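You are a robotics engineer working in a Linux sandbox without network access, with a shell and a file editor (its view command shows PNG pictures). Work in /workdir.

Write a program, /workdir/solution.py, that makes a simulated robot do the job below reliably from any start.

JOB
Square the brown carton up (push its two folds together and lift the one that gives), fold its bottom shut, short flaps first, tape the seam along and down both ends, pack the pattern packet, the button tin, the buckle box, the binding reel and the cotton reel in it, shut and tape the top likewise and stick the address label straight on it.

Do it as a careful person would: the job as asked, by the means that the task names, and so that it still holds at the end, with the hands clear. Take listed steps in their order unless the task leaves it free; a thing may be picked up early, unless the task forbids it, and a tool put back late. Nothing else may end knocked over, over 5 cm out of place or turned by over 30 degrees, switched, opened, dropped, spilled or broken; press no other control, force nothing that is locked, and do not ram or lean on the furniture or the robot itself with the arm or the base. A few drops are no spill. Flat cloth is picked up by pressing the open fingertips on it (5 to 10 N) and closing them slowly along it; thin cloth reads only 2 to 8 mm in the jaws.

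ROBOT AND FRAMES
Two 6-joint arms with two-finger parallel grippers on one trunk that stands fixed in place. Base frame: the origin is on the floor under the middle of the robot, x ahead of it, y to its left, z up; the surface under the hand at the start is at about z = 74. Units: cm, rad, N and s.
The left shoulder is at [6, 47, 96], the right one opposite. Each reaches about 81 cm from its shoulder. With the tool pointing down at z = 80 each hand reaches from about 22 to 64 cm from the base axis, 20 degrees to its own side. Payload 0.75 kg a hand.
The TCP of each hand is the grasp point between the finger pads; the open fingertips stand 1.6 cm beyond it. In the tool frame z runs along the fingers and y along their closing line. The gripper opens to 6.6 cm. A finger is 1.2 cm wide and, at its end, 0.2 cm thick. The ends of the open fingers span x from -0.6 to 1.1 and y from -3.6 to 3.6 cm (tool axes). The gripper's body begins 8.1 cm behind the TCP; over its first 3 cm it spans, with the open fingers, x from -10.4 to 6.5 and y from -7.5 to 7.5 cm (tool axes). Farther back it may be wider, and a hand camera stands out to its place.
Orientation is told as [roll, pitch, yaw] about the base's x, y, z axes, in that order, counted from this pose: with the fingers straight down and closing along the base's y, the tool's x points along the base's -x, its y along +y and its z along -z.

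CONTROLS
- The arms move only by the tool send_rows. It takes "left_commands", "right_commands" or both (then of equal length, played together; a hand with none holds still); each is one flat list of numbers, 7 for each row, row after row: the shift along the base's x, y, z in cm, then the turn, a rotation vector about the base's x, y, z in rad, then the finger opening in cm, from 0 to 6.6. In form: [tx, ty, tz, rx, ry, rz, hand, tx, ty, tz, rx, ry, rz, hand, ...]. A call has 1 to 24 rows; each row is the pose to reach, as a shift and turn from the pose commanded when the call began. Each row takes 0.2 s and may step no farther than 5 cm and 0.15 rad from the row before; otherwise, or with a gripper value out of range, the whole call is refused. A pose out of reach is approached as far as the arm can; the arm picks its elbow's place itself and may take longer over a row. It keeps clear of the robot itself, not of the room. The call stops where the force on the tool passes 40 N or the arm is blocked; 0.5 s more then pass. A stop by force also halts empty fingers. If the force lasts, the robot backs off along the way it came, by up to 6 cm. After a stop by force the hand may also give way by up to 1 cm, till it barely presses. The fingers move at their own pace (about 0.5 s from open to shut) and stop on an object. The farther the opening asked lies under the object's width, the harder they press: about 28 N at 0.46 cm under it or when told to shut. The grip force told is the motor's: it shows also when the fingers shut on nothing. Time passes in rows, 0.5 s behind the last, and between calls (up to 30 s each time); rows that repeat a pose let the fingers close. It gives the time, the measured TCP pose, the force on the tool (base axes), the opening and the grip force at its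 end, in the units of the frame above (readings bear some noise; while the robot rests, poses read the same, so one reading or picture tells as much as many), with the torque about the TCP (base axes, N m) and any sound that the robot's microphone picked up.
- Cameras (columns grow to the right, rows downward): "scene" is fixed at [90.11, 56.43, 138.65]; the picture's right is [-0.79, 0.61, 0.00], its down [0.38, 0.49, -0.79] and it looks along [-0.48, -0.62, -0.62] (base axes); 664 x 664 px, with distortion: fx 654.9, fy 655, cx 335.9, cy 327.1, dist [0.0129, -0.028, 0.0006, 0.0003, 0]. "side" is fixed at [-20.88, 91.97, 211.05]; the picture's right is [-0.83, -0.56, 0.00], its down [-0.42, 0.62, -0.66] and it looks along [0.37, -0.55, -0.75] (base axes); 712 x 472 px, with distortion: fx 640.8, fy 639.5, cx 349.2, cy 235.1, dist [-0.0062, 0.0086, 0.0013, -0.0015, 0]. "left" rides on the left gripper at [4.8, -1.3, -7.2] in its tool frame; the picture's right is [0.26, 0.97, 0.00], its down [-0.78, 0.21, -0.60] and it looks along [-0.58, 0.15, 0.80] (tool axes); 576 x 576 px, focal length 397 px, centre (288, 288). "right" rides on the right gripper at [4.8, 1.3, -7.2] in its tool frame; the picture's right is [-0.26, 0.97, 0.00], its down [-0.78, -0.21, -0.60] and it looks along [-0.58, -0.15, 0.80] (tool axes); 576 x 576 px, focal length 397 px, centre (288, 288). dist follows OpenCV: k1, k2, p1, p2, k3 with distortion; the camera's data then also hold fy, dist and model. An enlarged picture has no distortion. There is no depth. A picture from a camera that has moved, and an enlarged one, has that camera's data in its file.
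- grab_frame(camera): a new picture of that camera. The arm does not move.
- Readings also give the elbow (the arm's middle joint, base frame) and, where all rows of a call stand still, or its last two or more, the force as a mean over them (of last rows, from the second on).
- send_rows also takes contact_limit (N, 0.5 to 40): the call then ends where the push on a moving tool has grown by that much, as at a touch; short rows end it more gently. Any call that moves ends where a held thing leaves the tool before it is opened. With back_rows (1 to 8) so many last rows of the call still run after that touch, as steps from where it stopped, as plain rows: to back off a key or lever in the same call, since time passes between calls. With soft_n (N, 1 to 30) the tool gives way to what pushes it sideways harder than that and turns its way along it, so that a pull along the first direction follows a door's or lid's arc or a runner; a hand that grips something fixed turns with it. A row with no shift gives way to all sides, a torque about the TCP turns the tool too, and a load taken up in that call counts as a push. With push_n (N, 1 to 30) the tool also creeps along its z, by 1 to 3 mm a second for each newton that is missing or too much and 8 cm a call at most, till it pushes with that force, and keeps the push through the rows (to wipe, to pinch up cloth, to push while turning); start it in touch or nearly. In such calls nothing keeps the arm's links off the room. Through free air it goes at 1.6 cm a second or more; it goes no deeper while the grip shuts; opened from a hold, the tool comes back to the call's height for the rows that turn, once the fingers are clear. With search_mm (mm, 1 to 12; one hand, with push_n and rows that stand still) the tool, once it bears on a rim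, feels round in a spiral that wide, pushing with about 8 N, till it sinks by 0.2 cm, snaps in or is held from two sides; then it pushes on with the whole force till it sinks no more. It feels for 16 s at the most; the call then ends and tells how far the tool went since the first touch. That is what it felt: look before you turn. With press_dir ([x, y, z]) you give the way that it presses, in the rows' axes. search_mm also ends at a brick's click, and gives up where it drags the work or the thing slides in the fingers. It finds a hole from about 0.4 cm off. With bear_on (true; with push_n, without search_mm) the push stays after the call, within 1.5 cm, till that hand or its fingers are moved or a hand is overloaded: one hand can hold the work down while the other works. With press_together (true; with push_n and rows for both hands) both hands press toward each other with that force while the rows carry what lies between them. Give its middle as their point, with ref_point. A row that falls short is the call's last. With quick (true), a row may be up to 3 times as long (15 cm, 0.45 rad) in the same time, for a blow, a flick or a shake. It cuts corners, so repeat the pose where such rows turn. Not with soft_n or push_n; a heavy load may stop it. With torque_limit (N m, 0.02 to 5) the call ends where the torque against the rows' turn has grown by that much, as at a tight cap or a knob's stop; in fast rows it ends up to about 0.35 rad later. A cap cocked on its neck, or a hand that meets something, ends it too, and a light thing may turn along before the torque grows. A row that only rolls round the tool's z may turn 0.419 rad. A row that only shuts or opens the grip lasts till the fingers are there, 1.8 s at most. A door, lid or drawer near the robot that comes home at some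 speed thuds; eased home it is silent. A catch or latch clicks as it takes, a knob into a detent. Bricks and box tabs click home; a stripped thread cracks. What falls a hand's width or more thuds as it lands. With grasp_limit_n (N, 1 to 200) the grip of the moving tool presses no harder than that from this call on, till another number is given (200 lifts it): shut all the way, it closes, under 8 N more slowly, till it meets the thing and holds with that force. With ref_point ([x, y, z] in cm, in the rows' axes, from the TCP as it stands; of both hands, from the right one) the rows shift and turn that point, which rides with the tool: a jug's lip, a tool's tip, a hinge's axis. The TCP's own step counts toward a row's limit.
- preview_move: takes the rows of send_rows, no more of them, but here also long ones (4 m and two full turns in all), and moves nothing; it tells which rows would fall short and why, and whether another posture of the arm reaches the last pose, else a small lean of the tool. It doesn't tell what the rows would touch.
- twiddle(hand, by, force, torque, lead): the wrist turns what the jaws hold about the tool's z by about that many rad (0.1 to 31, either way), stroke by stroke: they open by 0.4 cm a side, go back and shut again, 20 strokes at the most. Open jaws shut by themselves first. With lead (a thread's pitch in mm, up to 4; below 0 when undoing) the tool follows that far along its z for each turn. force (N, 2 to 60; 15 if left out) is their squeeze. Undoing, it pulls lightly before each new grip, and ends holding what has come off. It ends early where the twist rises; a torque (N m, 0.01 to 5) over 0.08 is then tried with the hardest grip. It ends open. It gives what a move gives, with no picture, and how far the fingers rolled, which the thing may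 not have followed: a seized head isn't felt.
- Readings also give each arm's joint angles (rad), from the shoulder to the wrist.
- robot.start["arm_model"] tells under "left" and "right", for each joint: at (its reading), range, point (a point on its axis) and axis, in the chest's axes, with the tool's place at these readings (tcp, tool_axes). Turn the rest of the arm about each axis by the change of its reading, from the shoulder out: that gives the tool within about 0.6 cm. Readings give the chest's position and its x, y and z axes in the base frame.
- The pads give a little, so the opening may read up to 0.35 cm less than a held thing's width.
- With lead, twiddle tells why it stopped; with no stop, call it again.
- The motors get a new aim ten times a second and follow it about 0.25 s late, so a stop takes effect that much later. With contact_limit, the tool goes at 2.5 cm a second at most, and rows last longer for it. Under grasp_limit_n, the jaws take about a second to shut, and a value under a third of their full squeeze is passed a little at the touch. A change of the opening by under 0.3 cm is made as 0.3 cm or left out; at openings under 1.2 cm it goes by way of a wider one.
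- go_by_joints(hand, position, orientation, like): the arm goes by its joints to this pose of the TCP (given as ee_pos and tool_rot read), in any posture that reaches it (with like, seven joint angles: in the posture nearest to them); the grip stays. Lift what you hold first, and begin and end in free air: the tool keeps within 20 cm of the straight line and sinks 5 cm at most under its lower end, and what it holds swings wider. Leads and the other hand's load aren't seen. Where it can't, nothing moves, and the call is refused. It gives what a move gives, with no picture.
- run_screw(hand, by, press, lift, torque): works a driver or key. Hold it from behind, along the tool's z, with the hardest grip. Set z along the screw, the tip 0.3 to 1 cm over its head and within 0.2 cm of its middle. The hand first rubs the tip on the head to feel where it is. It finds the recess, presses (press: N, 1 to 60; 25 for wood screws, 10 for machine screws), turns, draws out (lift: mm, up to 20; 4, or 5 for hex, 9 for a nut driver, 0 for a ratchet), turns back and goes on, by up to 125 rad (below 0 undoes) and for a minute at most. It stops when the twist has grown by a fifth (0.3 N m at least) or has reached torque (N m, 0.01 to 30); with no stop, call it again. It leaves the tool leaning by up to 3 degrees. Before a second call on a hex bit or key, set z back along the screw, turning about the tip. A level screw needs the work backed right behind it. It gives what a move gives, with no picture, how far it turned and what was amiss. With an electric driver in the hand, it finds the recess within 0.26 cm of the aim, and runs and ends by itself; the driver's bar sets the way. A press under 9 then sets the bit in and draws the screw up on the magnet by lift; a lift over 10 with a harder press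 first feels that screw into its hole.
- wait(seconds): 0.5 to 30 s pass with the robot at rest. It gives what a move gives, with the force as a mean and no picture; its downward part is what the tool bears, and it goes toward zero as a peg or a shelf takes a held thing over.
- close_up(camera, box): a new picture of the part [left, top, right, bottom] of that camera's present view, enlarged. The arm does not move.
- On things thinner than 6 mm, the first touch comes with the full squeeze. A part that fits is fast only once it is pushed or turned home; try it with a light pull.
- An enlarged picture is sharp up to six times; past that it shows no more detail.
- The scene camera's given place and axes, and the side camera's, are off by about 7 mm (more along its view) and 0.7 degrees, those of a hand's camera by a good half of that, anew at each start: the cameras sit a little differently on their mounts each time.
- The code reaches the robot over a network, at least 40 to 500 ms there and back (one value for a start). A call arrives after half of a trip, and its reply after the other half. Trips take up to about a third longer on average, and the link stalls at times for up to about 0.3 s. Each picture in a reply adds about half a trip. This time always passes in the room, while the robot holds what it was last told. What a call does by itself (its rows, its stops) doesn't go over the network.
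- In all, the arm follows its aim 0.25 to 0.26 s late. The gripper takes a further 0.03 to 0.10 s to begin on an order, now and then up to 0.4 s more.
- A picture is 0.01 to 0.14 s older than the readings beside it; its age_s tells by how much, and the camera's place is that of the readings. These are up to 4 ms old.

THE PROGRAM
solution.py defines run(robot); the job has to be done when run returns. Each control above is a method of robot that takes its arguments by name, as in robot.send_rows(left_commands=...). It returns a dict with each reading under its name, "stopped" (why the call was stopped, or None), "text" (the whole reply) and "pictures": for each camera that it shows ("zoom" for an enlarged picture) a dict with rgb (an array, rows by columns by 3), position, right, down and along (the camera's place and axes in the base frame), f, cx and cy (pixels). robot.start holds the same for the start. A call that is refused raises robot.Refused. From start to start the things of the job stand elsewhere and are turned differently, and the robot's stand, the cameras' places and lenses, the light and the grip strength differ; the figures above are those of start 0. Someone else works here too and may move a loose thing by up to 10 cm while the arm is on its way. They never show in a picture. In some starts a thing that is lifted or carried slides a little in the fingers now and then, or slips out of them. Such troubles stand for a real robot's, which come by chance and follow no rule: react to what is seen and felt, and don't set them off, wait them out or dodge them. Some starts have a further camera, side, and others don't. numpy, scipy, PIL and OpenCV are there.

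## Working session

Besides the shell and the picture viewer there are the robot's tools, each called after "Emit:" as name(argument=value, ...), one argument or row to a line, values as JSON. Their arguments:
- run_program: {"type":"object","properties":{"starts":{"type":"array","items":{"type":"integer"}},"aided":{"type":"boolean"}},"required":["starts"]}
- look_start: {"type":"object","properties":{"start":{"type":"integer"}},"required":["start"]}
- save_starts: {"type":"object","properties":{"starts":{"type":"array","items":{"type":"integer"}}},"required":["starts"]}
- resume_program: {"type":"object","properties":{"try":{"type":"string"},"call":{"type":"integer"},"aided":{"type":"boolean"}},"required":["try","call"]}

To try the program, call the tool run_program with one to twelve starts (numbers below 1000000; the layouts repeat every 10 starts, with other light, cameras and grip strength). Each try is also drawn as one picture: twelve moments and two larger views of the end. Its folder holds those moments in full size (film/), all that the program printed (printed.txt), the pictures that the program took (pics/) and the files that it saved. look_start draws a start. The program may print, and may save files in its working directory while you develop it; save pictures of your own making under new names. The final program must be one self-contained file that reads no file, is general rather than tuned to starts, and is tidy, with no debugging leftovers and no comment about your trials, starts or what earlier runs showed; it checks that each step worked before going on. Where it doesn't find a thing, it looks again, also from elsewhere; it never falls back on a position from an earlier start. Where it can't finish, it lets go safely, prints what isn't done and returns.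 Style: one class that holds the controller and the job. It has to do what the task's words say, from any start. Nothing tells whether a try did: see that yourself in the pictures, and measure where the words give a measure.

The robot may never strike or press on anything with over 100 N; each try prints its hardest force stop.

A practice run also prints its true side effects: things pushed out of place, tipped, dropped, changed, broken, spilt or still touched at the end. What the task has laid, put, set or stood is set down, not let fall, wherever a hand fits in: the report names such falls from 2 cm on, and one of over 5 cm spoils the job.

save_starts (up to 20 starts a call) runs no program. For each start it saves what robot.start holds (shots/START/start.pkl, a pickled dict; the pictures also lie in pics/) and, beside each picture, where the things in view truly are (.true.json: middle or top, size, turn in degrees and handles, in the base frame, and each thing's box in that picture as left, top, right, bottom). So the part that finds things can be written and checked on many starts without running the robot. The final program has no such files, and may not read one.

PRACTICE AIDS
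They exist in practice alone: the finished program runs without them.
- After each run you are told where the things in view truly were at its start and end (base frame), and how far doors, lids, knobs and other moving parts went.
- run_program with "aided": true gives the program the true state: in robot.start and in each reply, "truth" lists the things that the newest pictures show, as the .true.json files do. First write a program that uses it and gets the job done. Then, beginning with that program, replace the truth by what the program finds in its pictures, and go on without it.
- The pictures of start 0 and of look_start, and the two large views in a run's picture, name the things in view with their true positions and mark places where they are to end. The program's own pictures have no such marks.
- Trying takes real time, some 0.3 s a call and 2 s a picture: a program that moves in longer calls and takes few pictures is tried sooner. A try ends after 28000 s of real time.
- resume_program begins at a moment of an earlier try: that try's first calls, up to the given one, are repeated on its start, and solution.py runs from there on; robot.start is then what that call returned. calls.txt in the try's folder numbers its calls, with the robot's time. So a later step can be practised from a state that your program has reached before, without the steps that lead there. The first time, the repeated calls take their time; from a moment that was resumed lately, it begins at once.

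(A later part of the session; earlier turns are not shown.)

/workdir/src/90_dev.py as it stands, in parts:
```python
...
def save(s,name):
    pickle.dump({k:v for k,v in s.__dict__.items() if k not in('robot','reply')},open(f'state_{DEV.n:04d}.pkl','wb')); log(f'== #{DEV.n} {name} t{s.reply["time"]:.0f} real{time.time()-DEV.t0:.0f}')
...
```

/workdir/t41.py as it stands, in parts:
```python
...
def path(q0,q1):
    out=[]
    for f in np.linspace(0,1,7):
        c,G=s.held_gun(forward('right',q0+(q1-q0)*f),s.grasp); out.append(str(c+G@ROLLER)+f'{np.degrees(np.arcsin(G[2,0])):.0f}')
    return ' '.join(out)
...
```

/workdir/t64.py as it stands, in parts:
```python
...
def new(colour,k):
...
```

View /workdir/v/end082.png

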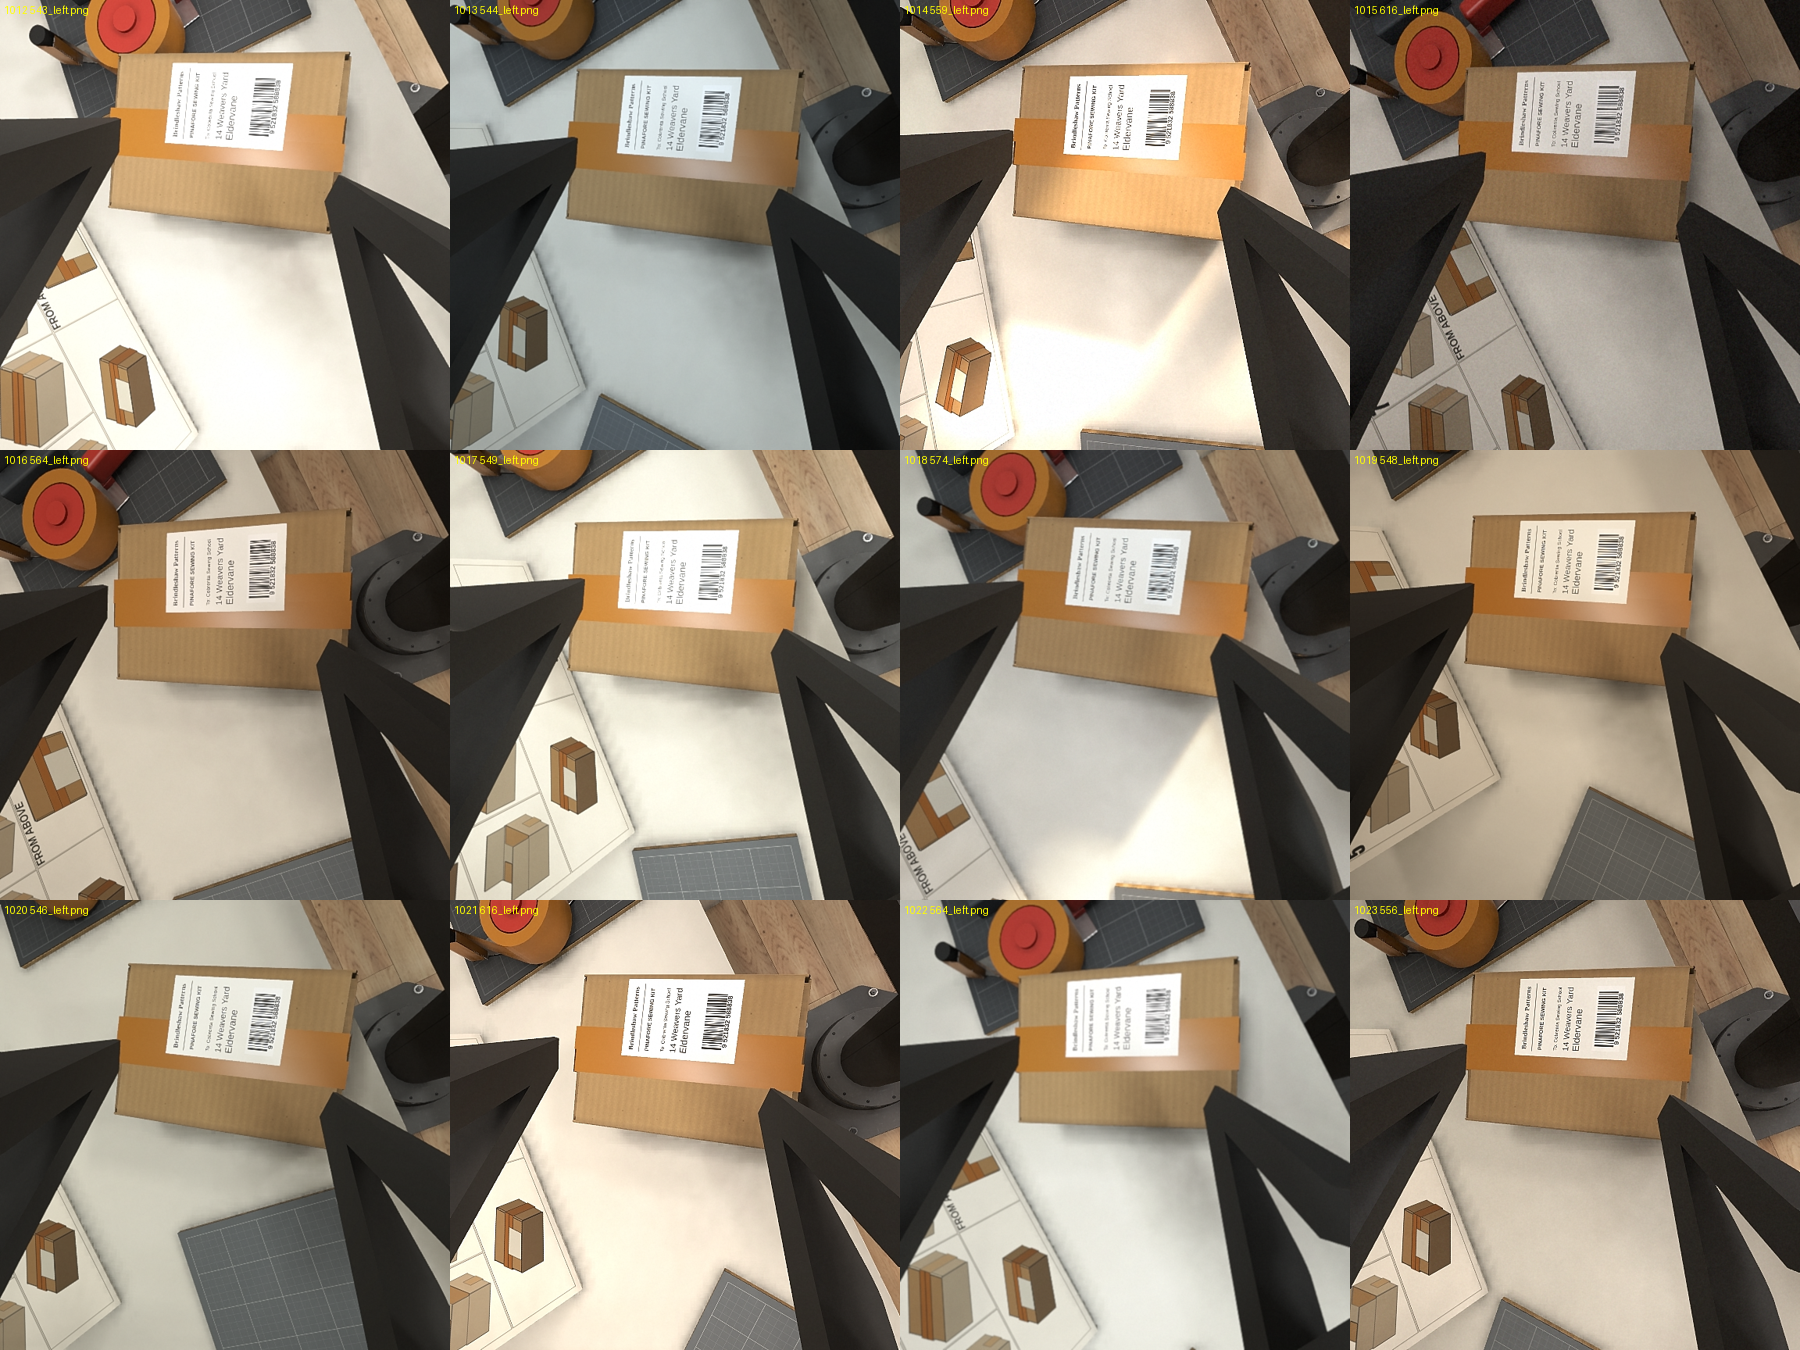

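View /workdir/v/film082.png

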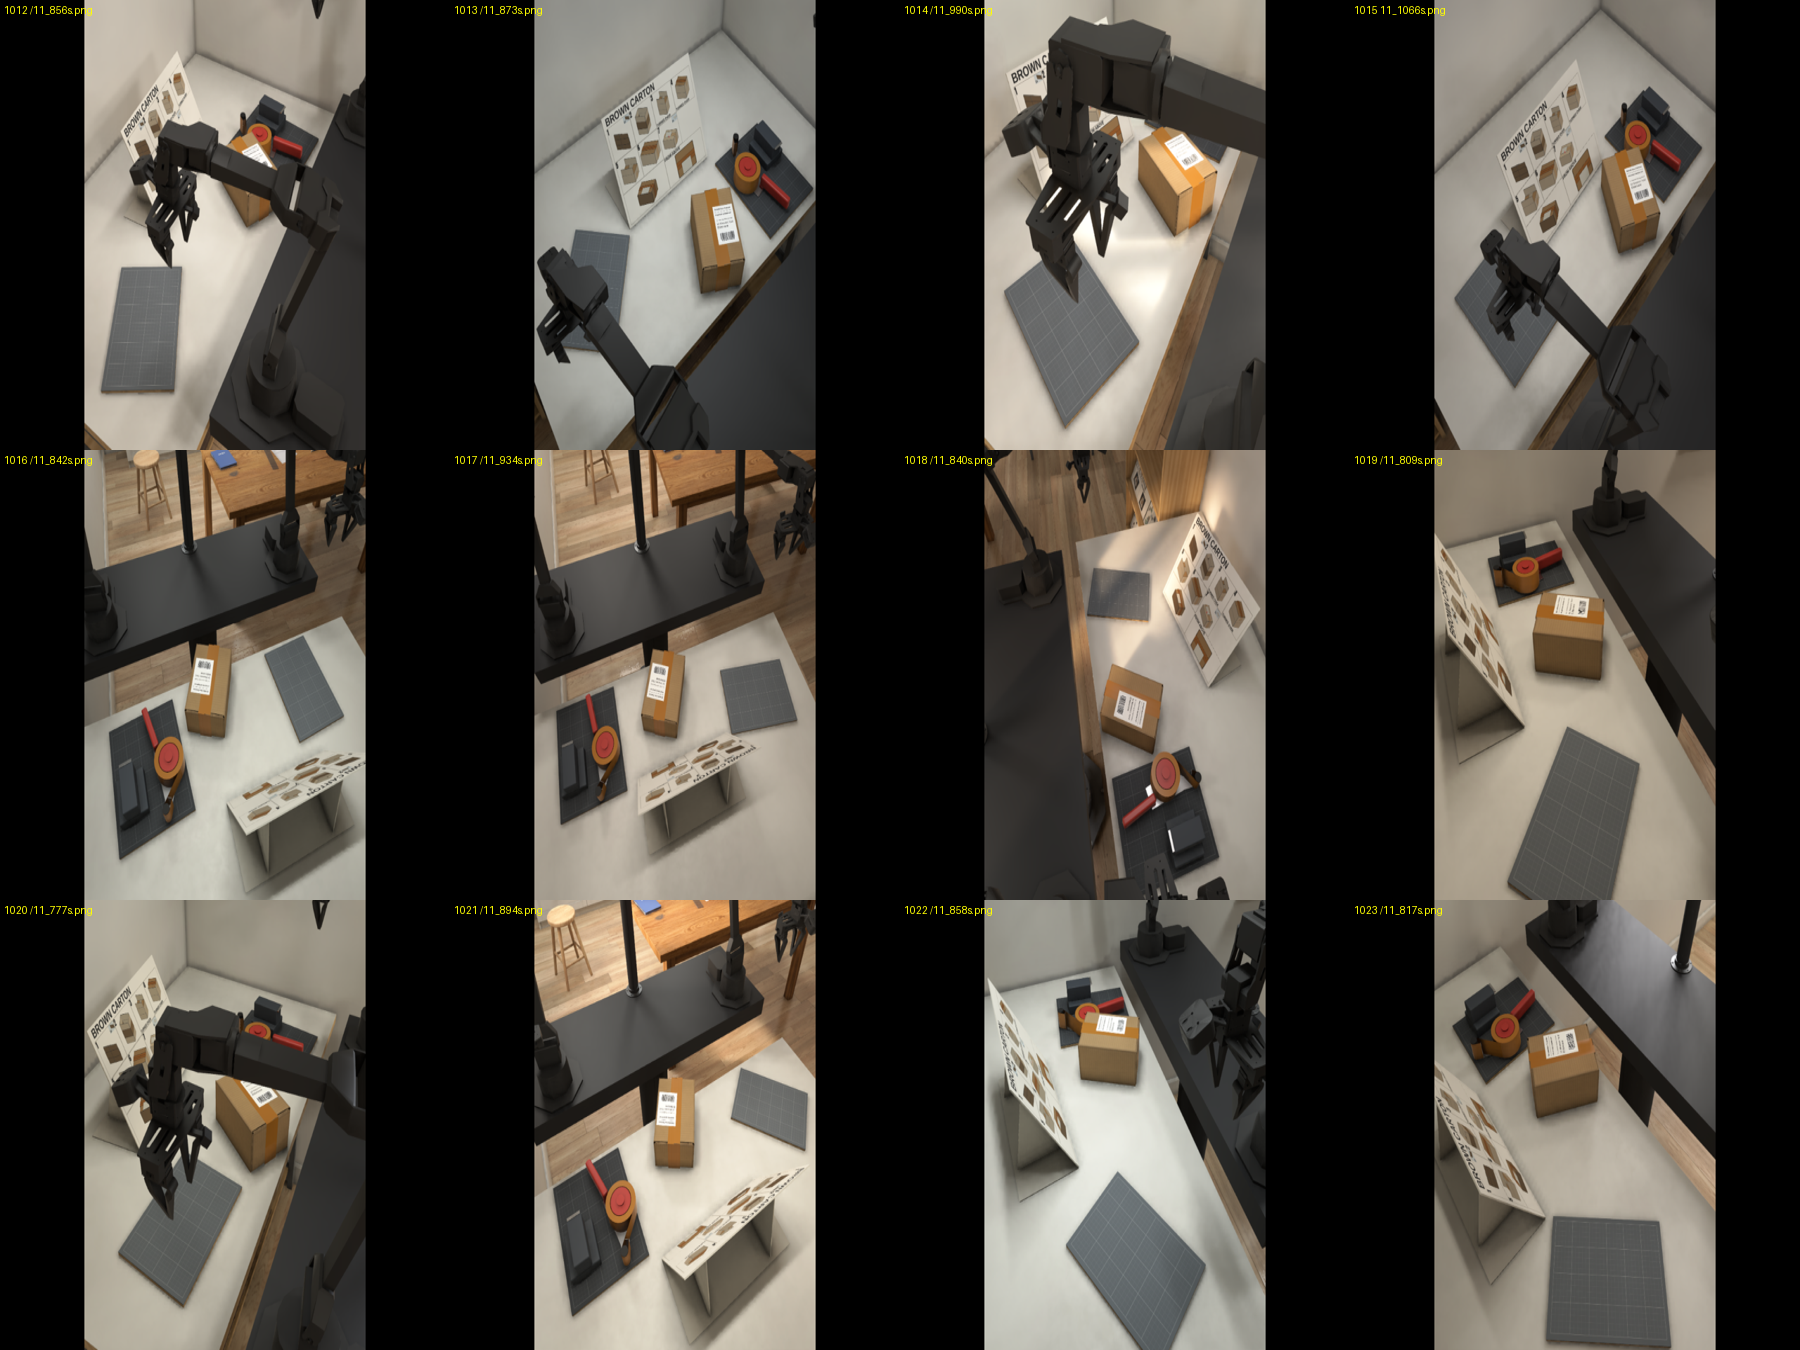

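```bash
cd /workdir; cmp solution.py old/final082.py && echo same; for s in 1015 1017 1018 1021 1022; do echo == $s; cat runs/082_start$s/printed.txt | head -40; ls runs/082_start$s/pics | grep -c png; done; ls runs/082_start1017; ls runs/082_start1017/film
```

```text
same
== 1015
The carton is packed, taped and labelled.
178
== 1017
The carton is packed, taped and labelled.
160
== 1018
The carton is packed, taped and labelled.
168
== 1021
The carton is packed, taped and labelled.
180
== 1022
The carton is packed, taped and labelled.
167
calls.txt
film
film.png
pics
printed.txt
solution.py
00_0s.png
01_35s.png
02_75s.png
03_108s.png
04_155s.png
05_226s.png
06_314s.png
07_436s.png
08_603s.png
09_707s.png
10_827s.png
11_934s.png
```

```bash
cd /workdir; for s in 1014 1015 1021; do echo == $s; wc -l runs/082_start$s/calls.txt; head -5 runs/082_start$s/calls.txt; done; ls runs/082_start1017/pics | grep png | tr '\n' ' '; echo; ls runs/082_start1021/pics | grep png | tr '\n' ' '; cat pf.py; cat mont.py
```

```text
== 1014
508 runs/082_start1014/calls.txt
1 3.4 s send_rows
2 3.8 s close_up
3 4.4 s close_up
4 5.4 s close_up
5 6.0 s close_up
== 1015
563 runs/082_start1015/calls.txt
1 4.0 s send_rows
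2 4.4 s close_up
3 5.0 s close_up
4 6.0 s close_up
5 6.6 s close_up
== 1021
566 runs/082_start1021/calls.txt
1 3.5 s send_rows
2 3.6 s close_up
3 3.7 s close_up
4 4.3 s close_up
5 4.5 s close_up
000_left.png 000_right.png 000_scene.png 000_side.png 002_zoom.png 003_zoom.png 004_zoom.png 006_zoom.png 010_left.png 012_left.png 016_left.png 019_left.png 021_left.png 024_left.png 026_left.png 032_right.png 035_right.png 037_right.png 040_right.png 044_right.png 046_right.png 049_right.png 051_zoom.png 053_zoom.png 054_zoom.png 055_zoom.png 056_zoom.png 057_zoom.png 065_zoom.png 066_zoom.png 069_zoom.png 070_zoom.png 088_zoom.png 089_zoom.png 099_zoom.png 100_zoom.png 105_zoom.png 106_zoom.png 117_zoom.png 118_zoom.png 121_zoom.png 122_zoom.png 127_zoom.png 128_zoom.png 140_zoom.png 141_zoom.png 145_zoom.png 146_zoom.png 153_zoom.png 154_zoom.png 166_zoom.png 167_zoom.png 169_right.png 170_zoom.png 171_zoom.png 173_right.png 174_zoom.png 175_zoom.png 180_right.png 181_zoom.png 182_zoom.png 185_right.png 186_zoom.png 187_zoom.png 192_left.png 199_left.png 205_left.png 231_right.png 232_zoom.png 233_zoom.png 241_zoom.png 242_zoom.png 244_zoom.png 245_zoom.png 247_left.png 250_right.png 269_zoom.png 270_zoom.png 278_zoom.png 279_zoom.png 280_zoom.png 281_zoom.png 283_left.png 284_left.png 288_left.png 300_zoom.png 301_zoom.png 302_zoom.png 303_zoom.png 305_left.png 306_left.png 310_left.png 322_zoom.png 323_zoom.png 324_zoom.png 325_zoom.png 328_left.png 329_left.png 333_left.png 345_zoom.png 346_zoom.png 347_zoom.png 348_zoom.png 350_left.png 351_left.png 354_left.png 366_zoom.png 367_zoom.png 368_zoom.png 369_zoom.png 371_left.png 372_left.png 376_left.png 388_zoom.png 389_zoom.png 395_zoom.png 396_zoom.png 404_zoom.png 405_zoom.png 411_zoom.png 412_zoom.png 423_zoom.png 424_zoom.png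 426_right.png 427_zoom.png 428_zoom.png 431_right.png 432_zoom.png 433_zoom.png 437_right.png 438_zoom.png 439_zoom.png 442_right.png 443_zoom.png 444_zoom.png 448_left.png 456_left.png 461_left.png 485_right.png 486_zoom.png 487_zoom.png 496_zoom.png 497_zoom.png 498_zoom.png 499_zoom.png 501_left.png 504_right.png 506_zoom.png 507_zoom.png 512_right.png 513_zoom.png 514_zoom.png 521_right.png 522_zoom.png 523_zoom.png 538_zoom.png 539_zoom.png 549_left.png 551_zoom.png 552_zoom.png 
000_left.png 000_right.png 000_scene.png 000_side.png 002_zoom.png 003_zoom.png 004_zoom.png 005_zoom.png 009_left.png 011_left.png 014_left.png 017_left.png 020_left.png 022_left.png 025_left.png 030_right.png 033_right.png 035_right.png 038_right.png 040_right.png 043_right.png 045_right.png 048_zoom.png 050_zoom.png 051_zoom.png 052_zoom.png 053_zoom.png 054_zoom.png 062_zoom.png 063_zoom.png 065_zoom.png 066_zoom.png 084_zoom.png 085_zoom.png 095_zoom.png 096_zoom.png 101_zoom.png 102_zoom.png 113_zoom.png 114_zoom.png 117_zoom.png 118_zoom.png 123_zoom.png 124_zoom.png 135_zoom.png 136_zoom.png 140_zoom.png 141_zoom.png 148_zoom.png 149_zoom.png 161_zoom.png 162_zoom.png 164_right.png 165_zoom.png 166_zoom.png 168_right.png 169_zoom.png 170_zoom.png 175_right.png 176_zoom.png 177_zoom.png 180_right.png 181_zoom.png 182_zoom.png 187_left.png 194_left.png 200_left.png 225_right.png 226_zoom.png 227_zoom.png 236_zoom.png 237_zoom.png 243_right.png 244_zoom.png 245_zoom.png 247_right.png 248_zoom.png 249_zoom.png 253_right.png 254_zoom.png 255_zoom.png 258_right.png 259_zoom.png 260_zoom.png 264_left.png 271_left.png 276_left.png 301_right.png 302_zoom.png 303_zoom.png 312_zoom.png 313_zoom.png 314_zoom.png 315_zoom.png 317_left.png 321_right.png 340_zoom.png 341_zoom.png 349_zoom.png 350_zoom.png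 351_zoom.png 352_zoom.png 354_left.png 355_left.png 358_left.png 370_zoom.png 371_zoom.png 372_zoom.png 373_zoom.png 375_left.png 376_left.png 380_left.png 392_zoom.png 393_zoom.png 394_zoom.png 395_zoom.png 397_left.png 398_left.png 402_left.png 412_zoom.png 413_zoom.png 414_zoom.png 415_zoom.png 418_left.png 419_left.png 423_left.png 434_zoom.png 435_zoom.png 436_zoom.png 437_zoom.png 440_left.png 441_left.png 445_left.png 456_zoom.png 457_zoom.png 464_zoom.png 465_zoom.png 472_zoom.png 473_zoom.png 479_zoom.png 480_zoom.png 491_zoom.png 492_zoom.png 495_right.png 496_zoom.png 497_zoom.png 500_right.png 501_zoom.png 502_zoom.png 506_right.png 507_zoom.png 508_zoom.png 512_right.png 513_zoom.png 514_zoom.png 518_left.png 525_left.png 530_left.png 554_right.png 555_zoom.png 556_zoom.png 565_zoom.png 566_zoom.png 567_zoom.png 568_zoom.png 570_left.png 573_right.png 575_zoom.png 576_zoom.png 581_right.png 582_zoom.png 583_zoom.png 590_right.png 591_zoom.png 592_zoom.png 606_zoom.png 607_zoom.png 616_left.png 619_zoom.png 620_zoom.png import glob,os,sys
def pics(d,lo,hi):
    calls=[l.split() for l in open(d+'/calls.txt') if l[0].isdigit()]; shots=[int(c[0]) for c in calls if c[3] in('close_up','grab_frame')]
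    files=sorted((f for f in glob.glob(d+'/pics/*.png') if '/000_' not in f),key=lambda f:int(os.path.basename(f).split('_')[0]))
    return [f for s,f in zip(shots,files) if lo<=s<=hi]
if __name__=='__main__': print(*pics('runs/'+sys.argv[1],int(sys.argv[2]),int(sys.argv[3])))
import sys
from PIL import Image, ImageDraw
# usage: mont.py out cols size files...
out,cols,size=sys.argv[1],int(sys.argv[2]),int(sys.argv[3]); fs=sys.argv[4:]
rows=(len(fs)+cols-1)//cols
im=Image.new('RGB',(cols*size,rows*size))
for k,f in enumerate(fs):
    a=Image.open(f).convert('RGB'); s=size/max(a.size); a=a.resize((int(a.size[0]*s),int(a.size[1]*s)),Image.LANCZOS)
    ImageDraw.Draw(a).text((3,3),f.split('/')[-1][:-4],fill=(255,255,0))
    im.paste(a,((k%cols)*size,(k//cols)*size))
im.save(out)
```

```bash
cd /workdir; P=runs/082_start1017/pics; Q=runs/082_start1021/pics; python3 mont.py v/m1.png 4 420 $P/278_zoom.png $P/279_zoom.png $P/345_zoom.png $P/347_zoom.png $P/366_zoom.png $P/368_zoom.png $P/388_zoom.png $P/389_zoom.png $Q/412_zoom.png $Q/414_zoom.png $Q/456_zoom.png $Q/457_zoom.png; python3 mont.py v/m2.png 4 420 $Q/165_zoom.png $Q/181_zoom.png $Q/182_zoom.png $Q/225_right.png $Q/226_zoom.png $Q/227_zoom.png $Q/236_zoom.png $Q/237_zoom.png $Q/301_right.png $Q/302_zoom.png $Q/312_zoom.png $Q/313_zoom.png; ls runs/082_start1015/pics | grep png | tr '\n' ' '
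```

```text
000_left.png 000_right.png 000_scene.png 000_side.png 002_zoom.png 003_zoom.png 004_zoom.png 006_zoom.png 009_left.png 011_left.png 014_left.png 018_left.png 021_left.png 023_left.png 026_left.png 031_right.png 034_right.png 037_right.png 041_right.png 044_right.png 046_right.png 049_right.png 052_zoom.png 054_zoom.png 055_zoom.png 056_zoom.png 057_zoom.png 058_zoom.png 061_zoom.png 062_zoom.png 079_zoom.png 080_zoom.png 090_zoom.png 091_zoom.png 096_zoom.png 097_zoom.png 109_zoom.png 110_zoom.png 114_zoom.png 115_zoom.png 120_zoom.png 121_zoom.png 131_zoom.png 132_zoom.png 137_zoom.png 138_zoom.png 145_zoom.png 146_zoom.png 157_zoom.png 158_zoom.png 161_right.png 162_zoom.png 163_zoom.png 166_right.png 167_zoom.png 168_zoom.png 172_right.png 173_zoom.png 174_zoom.png 178_right.png 179_zoom.png 180_zoom.png 184_left.png 193_left.png 200_left.png 227_right.png 228_zoom.png 229_zoom.png 236_zoom.png 237_zoom.png 238_zoom.png 239_zoom.png 242_left.png 245_right.png 264_zoom.png 265_zoom.png 273_zoom.png 274_zoom.png 275_zoom.png 276_zoom.png 278_left.png 279_left.png 282_left.png 294_zoom.png 295_zoom.png 296_zoom.png 297_zoom.png 299_left.png 300_left.png 304_left.png 316_zoom.png 317_zoom.png 318_zoom.png 319_zoom.png 322_left.png 323_left.png 327_left.png 337_zoom.png 338_zoom.png 339_zoom.png 341_zoom.png 343_left.png 344_left.png 348_left.png 359_zoom.png 360_zoom.png 361_zoom.png 362_zoom.png 364_left.png 365_left.png 369_left.png 381_zoom.png 382_zoom.png 388_zoom.png 389_zoom.png 396_zoom.png 397_zoom.png 404_zoom.png 405_zoom.png 415_zoom.png 416_zoom.png 419_right.png 420_zoom.png 421_zoom.png 423_right.png 424_zoom.png 425_zoom.png 429_right.png 430_zoom.png 431_zoom.png 434_right.png 435_zoom.png 436_zoom.png 440_left.png 449_left.png 454_left.png 480_right.png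 481_zoom.png 482_zoom.png 490_zoom.png 491_zoom.png 497_right.png 498_zoom.png 499_zoom.png 501_right.png 502_zoom.png 503_zoom.png 507_right.png 508_zoom.png 509_zoom.png 512_right.png 513_zoom.png 514_zoom.png 517_left.png 524_left.png 530_left.png 555_right.png 556_zoom.png 557_zoom.png 565_zoom.png 566_zoom.png 567_zoom.png 568_zoom.png 570_left.png 573_right.png 575_zoom.png 576_zoom.png 582_right.png 583_zoom.png 584_zoom.png 590_right.png 591_zoom.png 592_zoom.png 605_zoom.png 606_zoom.png 616_left.png 618_zoom.png 619_zoom.png 
```

View /workdir/v/m1.png

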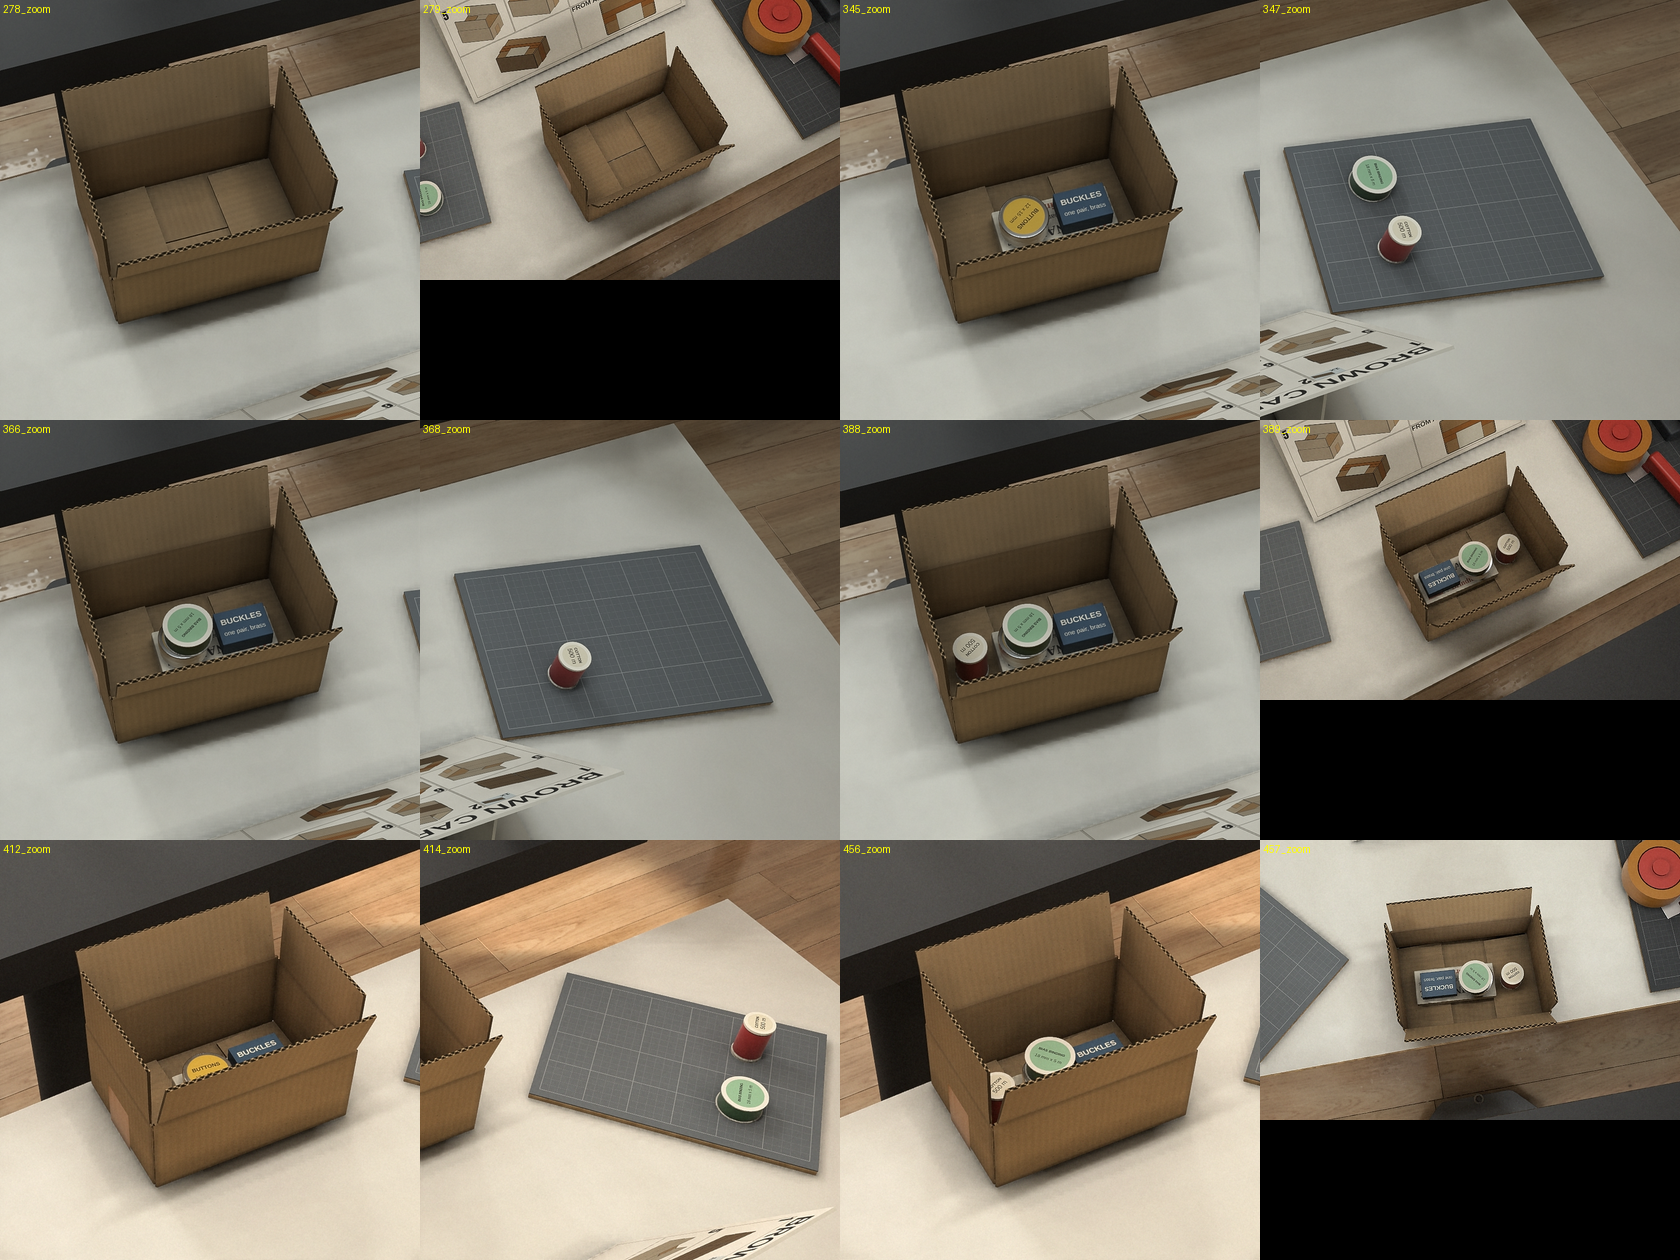

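View /workdir/v/m2.png

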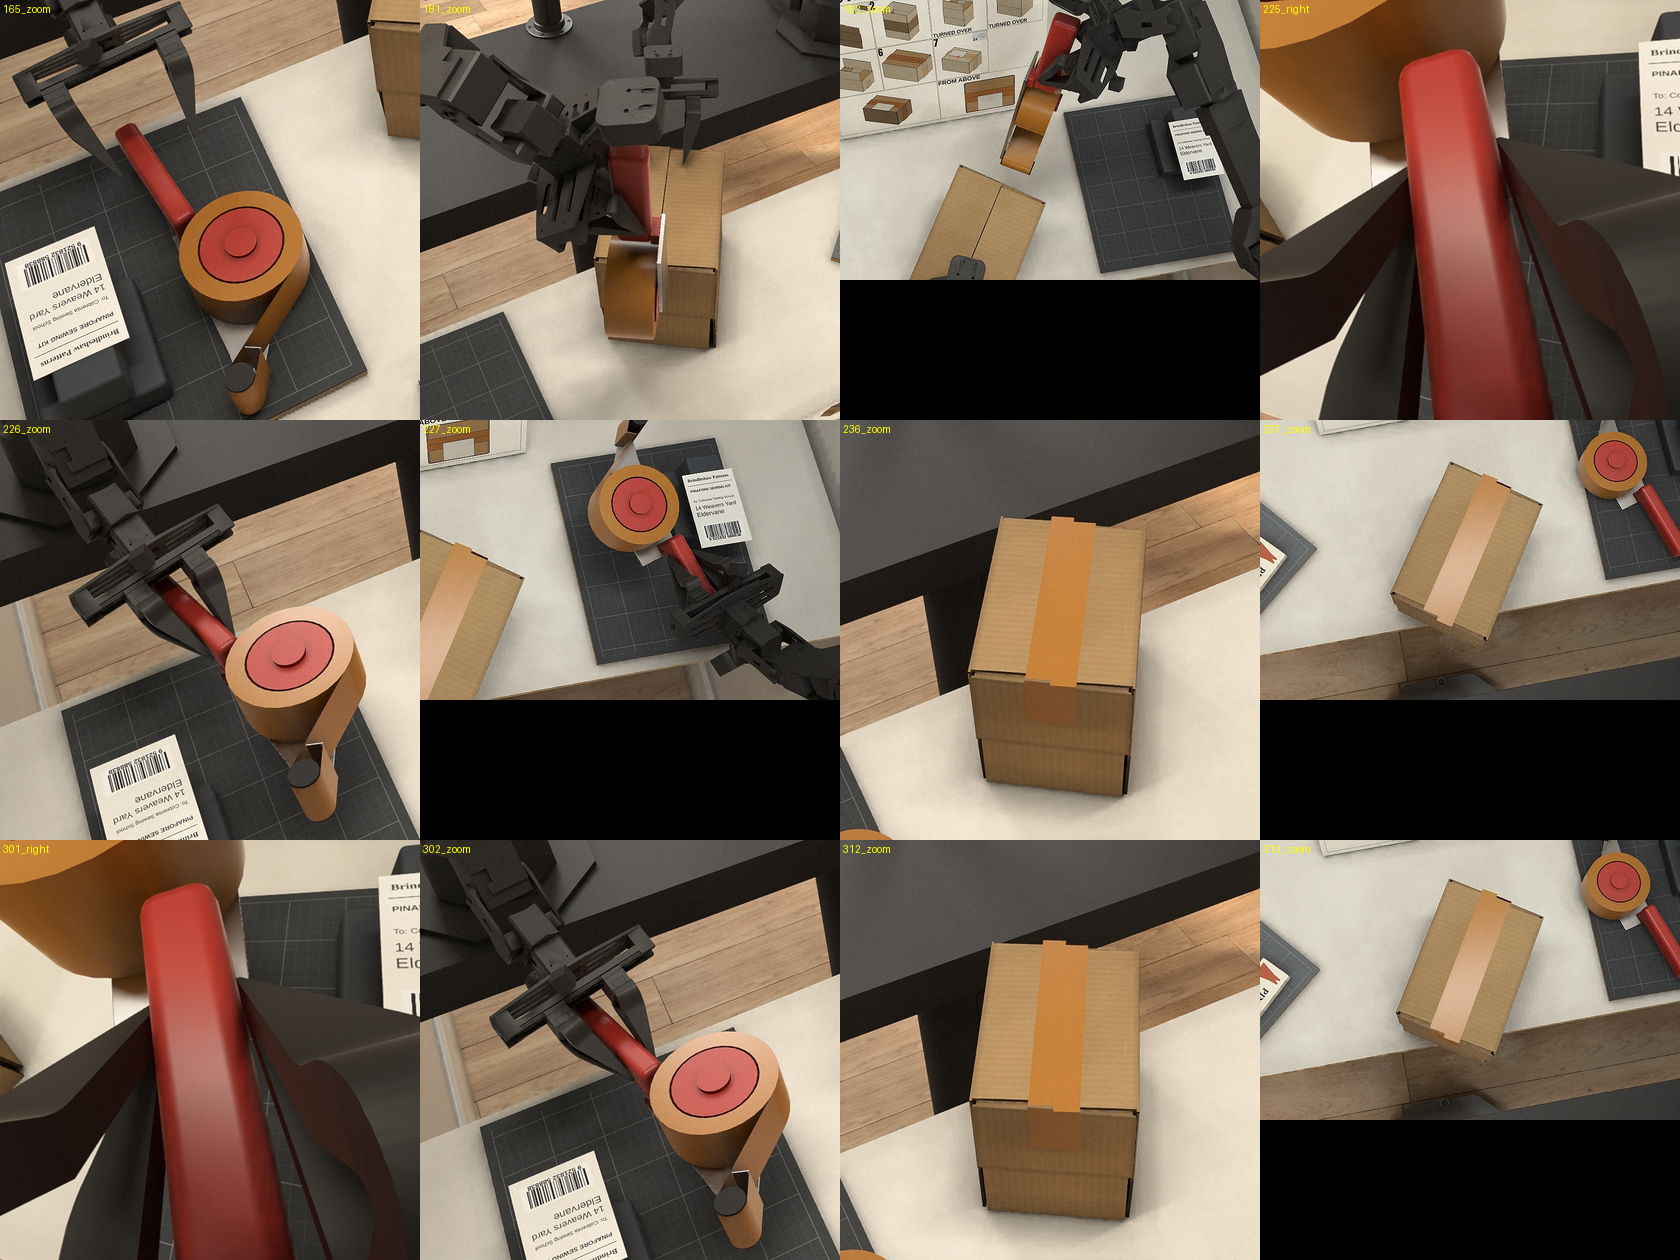

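```bash
cd /workdir; P=runs/082_start1015/pics; Q=runs/082_start1021/pics; python3 mont.py v/m3.png 4 450 $P/490_zoom.png $P/491_zoom.png $P/565_zoom.png $P/566_zoom.png $P/618_zoom.png $P/619_zoom.png $Q/619_zoom.png $Q/620_zoom.png; grep -n "def " solution.py | sed -n 1,200p | grep -i -E "tape|seam|gun"; 
```

```text
407:def gun_masks(view):
477:def gun_solids(centre, axes):
482:def resting_gun(x, y, yaw, height=TABLE + 3.8):
1304:    def gun_grasp(tilt):
1314:    def held_gun(self, pose, grasp):
1323:    def over_gun(self, x, y, yaw, rise, bear=1.0):
1338:    def swing_gun(self, goal):
1344:    def sight_gun(self):
1358:    def draw_gun_back(self):
1375:    def take_gun(self, fallen=False):
1417:    def return_gun(self):
1437:    def roll_tape(self, extra):
1529:    def shows_tape(self):
1555:    def tape(self):
```

View /workdir/v/m3.png

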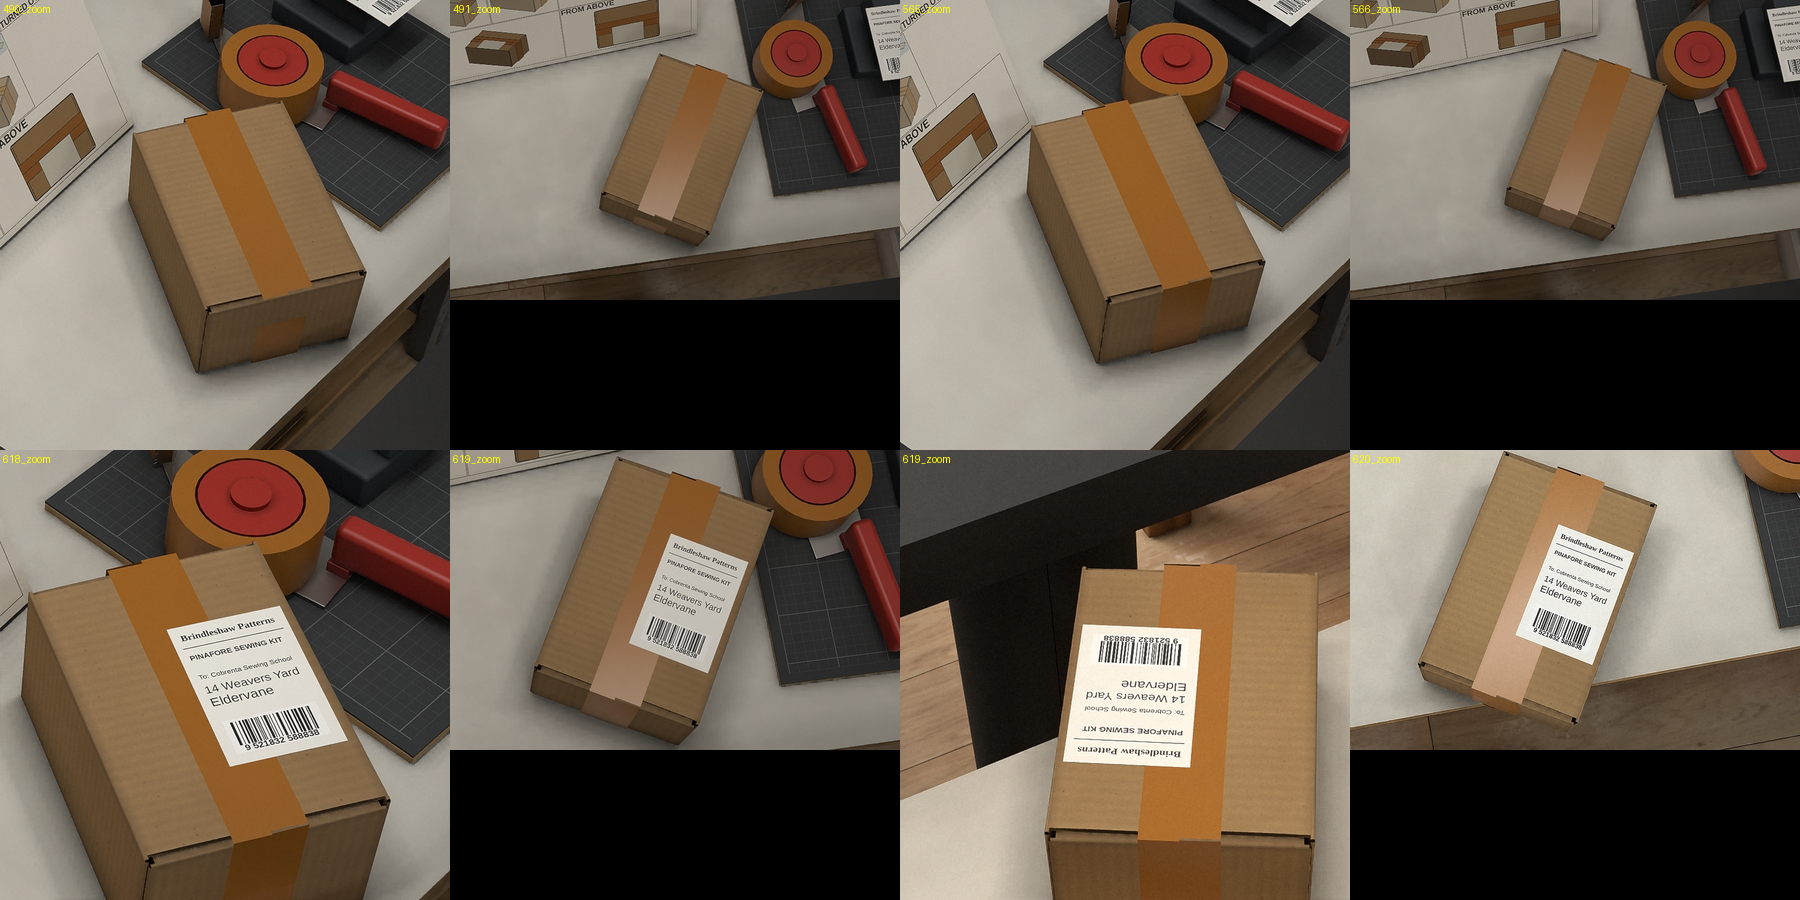

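```bash
cd /workdir; sed -n 1525,1580p solution.py; cat > tp.py <<'E'
import glob,os,re,sys
from PIL import Image, ImageDraw
# the zoom pair taken after each return of the gun
res={}
for s in range(1012,1024):
    fs=sorted((f for f in glob.glob(f'runs/082_start{s}/pics/*.png') if '/000_' not in f),key=lambda f:int(os.path.basename(f).split('_')[0]))
    k=''.join(os.path.basename(f).split('_')[1][0] for f in fs)
    ms=[m for m in re.finditer(r'zl{3,}r(z+)',k)]
    print(s,[(os.path.basename(fs[m.start(1)]),len(m.group(1))) for m in ms])
    res[s]=[[fs[i] for i in range(m.start(1),m.end(1))] for m in ms]
import pickle; pickle.dump(res,open('v/tp.pkl','wb'))
E
python3 tp.py
```

```text
        miss[:] = 0
        roll((half, 5, 90, 30, 0, 7), (half - 6, 11, 90, 25, 0, 2))
        return whole

    def shows_tape(self):
        """Whether tape is seen all along the seam and on both ends."""
        def contrast(view, spot, normal):
            pixels = project(view, spot + np.outer([-5, -1, 1, 5], np.cross(self.along, UP))).astype(int)
            in_picture = (pixels >= 0).all() and (pixels < view.light.shape[::-1]).all()
            if unit(view.origin - spot) @ normal < 0.2 or not in_picture:
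                return np.nan
            tints = np.array([image[pixels[:, 1], pixels[:, 0]]
                              for image in (view.red, view.yellow, np.log(view.light))])
            return np.abs(tints[:, 1:3, None] - tints[:, None, ::3]).sum(axis=0).min()

        top, views, ends = self.rim + UP * 0.25, [self.view(camera, self.rim) for camera in self.fixed], {}
        for hand in HANDS:
            out = -self.along * MIRROR[hand]
            edge = top + out * (LONG / 2 + CARD)
            ends[hand] = [(edge - UP * z, out) for z in (1.6, 3.7)]
            look = max(self.outlooks(hand, edge, 20, 34),
                       key=lambda q: unit(carried(self.lens[hand], *forward(hand, q)).origin - edge) @ out)
            self.swing(**{hand: forward(hand, look)})
            views.append(self.view(hand))
            self.park(hand)
        seam = [(top + self.along * a, UP) for a in np.arange(-10, 10.1, 1.25)]
        right, left, seam = (np.fmax.reduce([[contrast(view, *spot) for spot in spots] for view in views])
                             for spots in (ends["right"], ends["left"], seam))
        return not ((right < 0.06).any() or (left < 0.12).any() or (seam < 0.13).sum() > 1)

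    def tape(self):
        """Tape the seam and both ends, and go over them again if a stretch stays bare."""
        self.taped = False
        for extra in (0, 2, 0, 2):
            if self.taped:
                R = turn(UP, 12) @ tool_axes(-self.along * sind(40) - UP * cosd(40), np.cross(self.along, UP))
                self.swing(left=(*at_tip(self.rim + self.along * 6.7 + UP * 4, R), 4.6))
                self.move(1.5, left=at_tip(self.rim + self.along * 6.7 + UP * CARD, R))
            self.take_gun()
            try:
                whole = self.roll_tape(extra)
            except RuntimeError:
                whole = False
                self.adopt("right")
                self.move(2, right=self.shifted("right", UP * 12))
            if self.taped:
                self.move(left=self.shifted("left", UP * 8))
                self.settle("left")
                self.park("left")
            self.return_gun()
            self.park("right")
            self.sight([90] * 4, hands=HANDS if self.taped else ["right"])
            if whole and self.shows_tape():
                return
        raise RuntimeError("the tape does not cover the seam and both ends")

1012 [('230_zoom.png', 6), ('483_zoom.png', 6)]
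1013 [('229_zoom.png', 6), ('484_zoom.png', 6)]
1014 [('228_zoom.png', 6), ('499_zoom.png', 6)]
1015 [('228_zoom.png', 6), ('481_zoom.png', 4), ('556_zoom.png', 6)]
1016 [('228_zoom.png', 6), ('502_zoom.png', 6)]
1017 [('232_zoom.png', 6), ('486_zoom.png', 6)]
1018 [('244_zoom.png', 6), ('514_zoom.png', 6)]
1019 [('228_zoom.png', 6), ('486_zoom.png', 6)]
1020 [('227_zoom.png', 6), ('481_zoom.png', 6)]
1021 [('226_zoom.png', 4), ('302_zoom.png', 6), ('555_zoom.png', 6)]
1022 [('234_zoom.png', 6), ('503_zoom.png', 6)]
1023 [('236_zoom.png', 6), ('494_zoom.png', 6)]
```

```bash
cd /workdir; cat > tp2.py <<'E'
import glob,os,re
from PIL import Image, ImageDraw
rows=[]
for s in range(1012,1024):
    fs=sorted((f for f in glob.glob(f'runs/082_start{s}/pics/*.png') if '/000_' not in f),key=lambda f:int(os.path.basename(f).split('_')[0]))
    k=''.join(os.path.basename(f).split('_')[1][0] for f in fs)
    rows.append((s,[fs[m.end()-j] for m in re.finditer(r'zl{3,}rz{6}lr',k) for j in (2,1)]))
for part in (0,1):
    S=330; im=Image.new('RGB',(4*S,6*S))
    for r,(s,fs) in enumerate(rows[part*6:part*6+6]):
        print(s,len(fs))
        for c,f in enumerate(fs):
            a=Image.open(f).convert('RGB').crop((88,88,488,488)).resize((S,S),Image.LANCZOS)
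            a=a.point(lambda v:int(255*(v/255)**0.75))
            ImageDraw.Draw(a).text((3,3),f'{s} {"bottom" if c<2 else "top"} '+os.path.basename(f),fill=(255,255,0))
            im.paste(a,(c*S,r*S))
    im.save(f'v/ends{part}.png')
E
python3 tp2.py
```

```text
1012 4
1013 4
1014 4
1015 4
1016 4
1017 4
1018 4
1019 4
1020 4
1021 4
1022 4
1023 4
```

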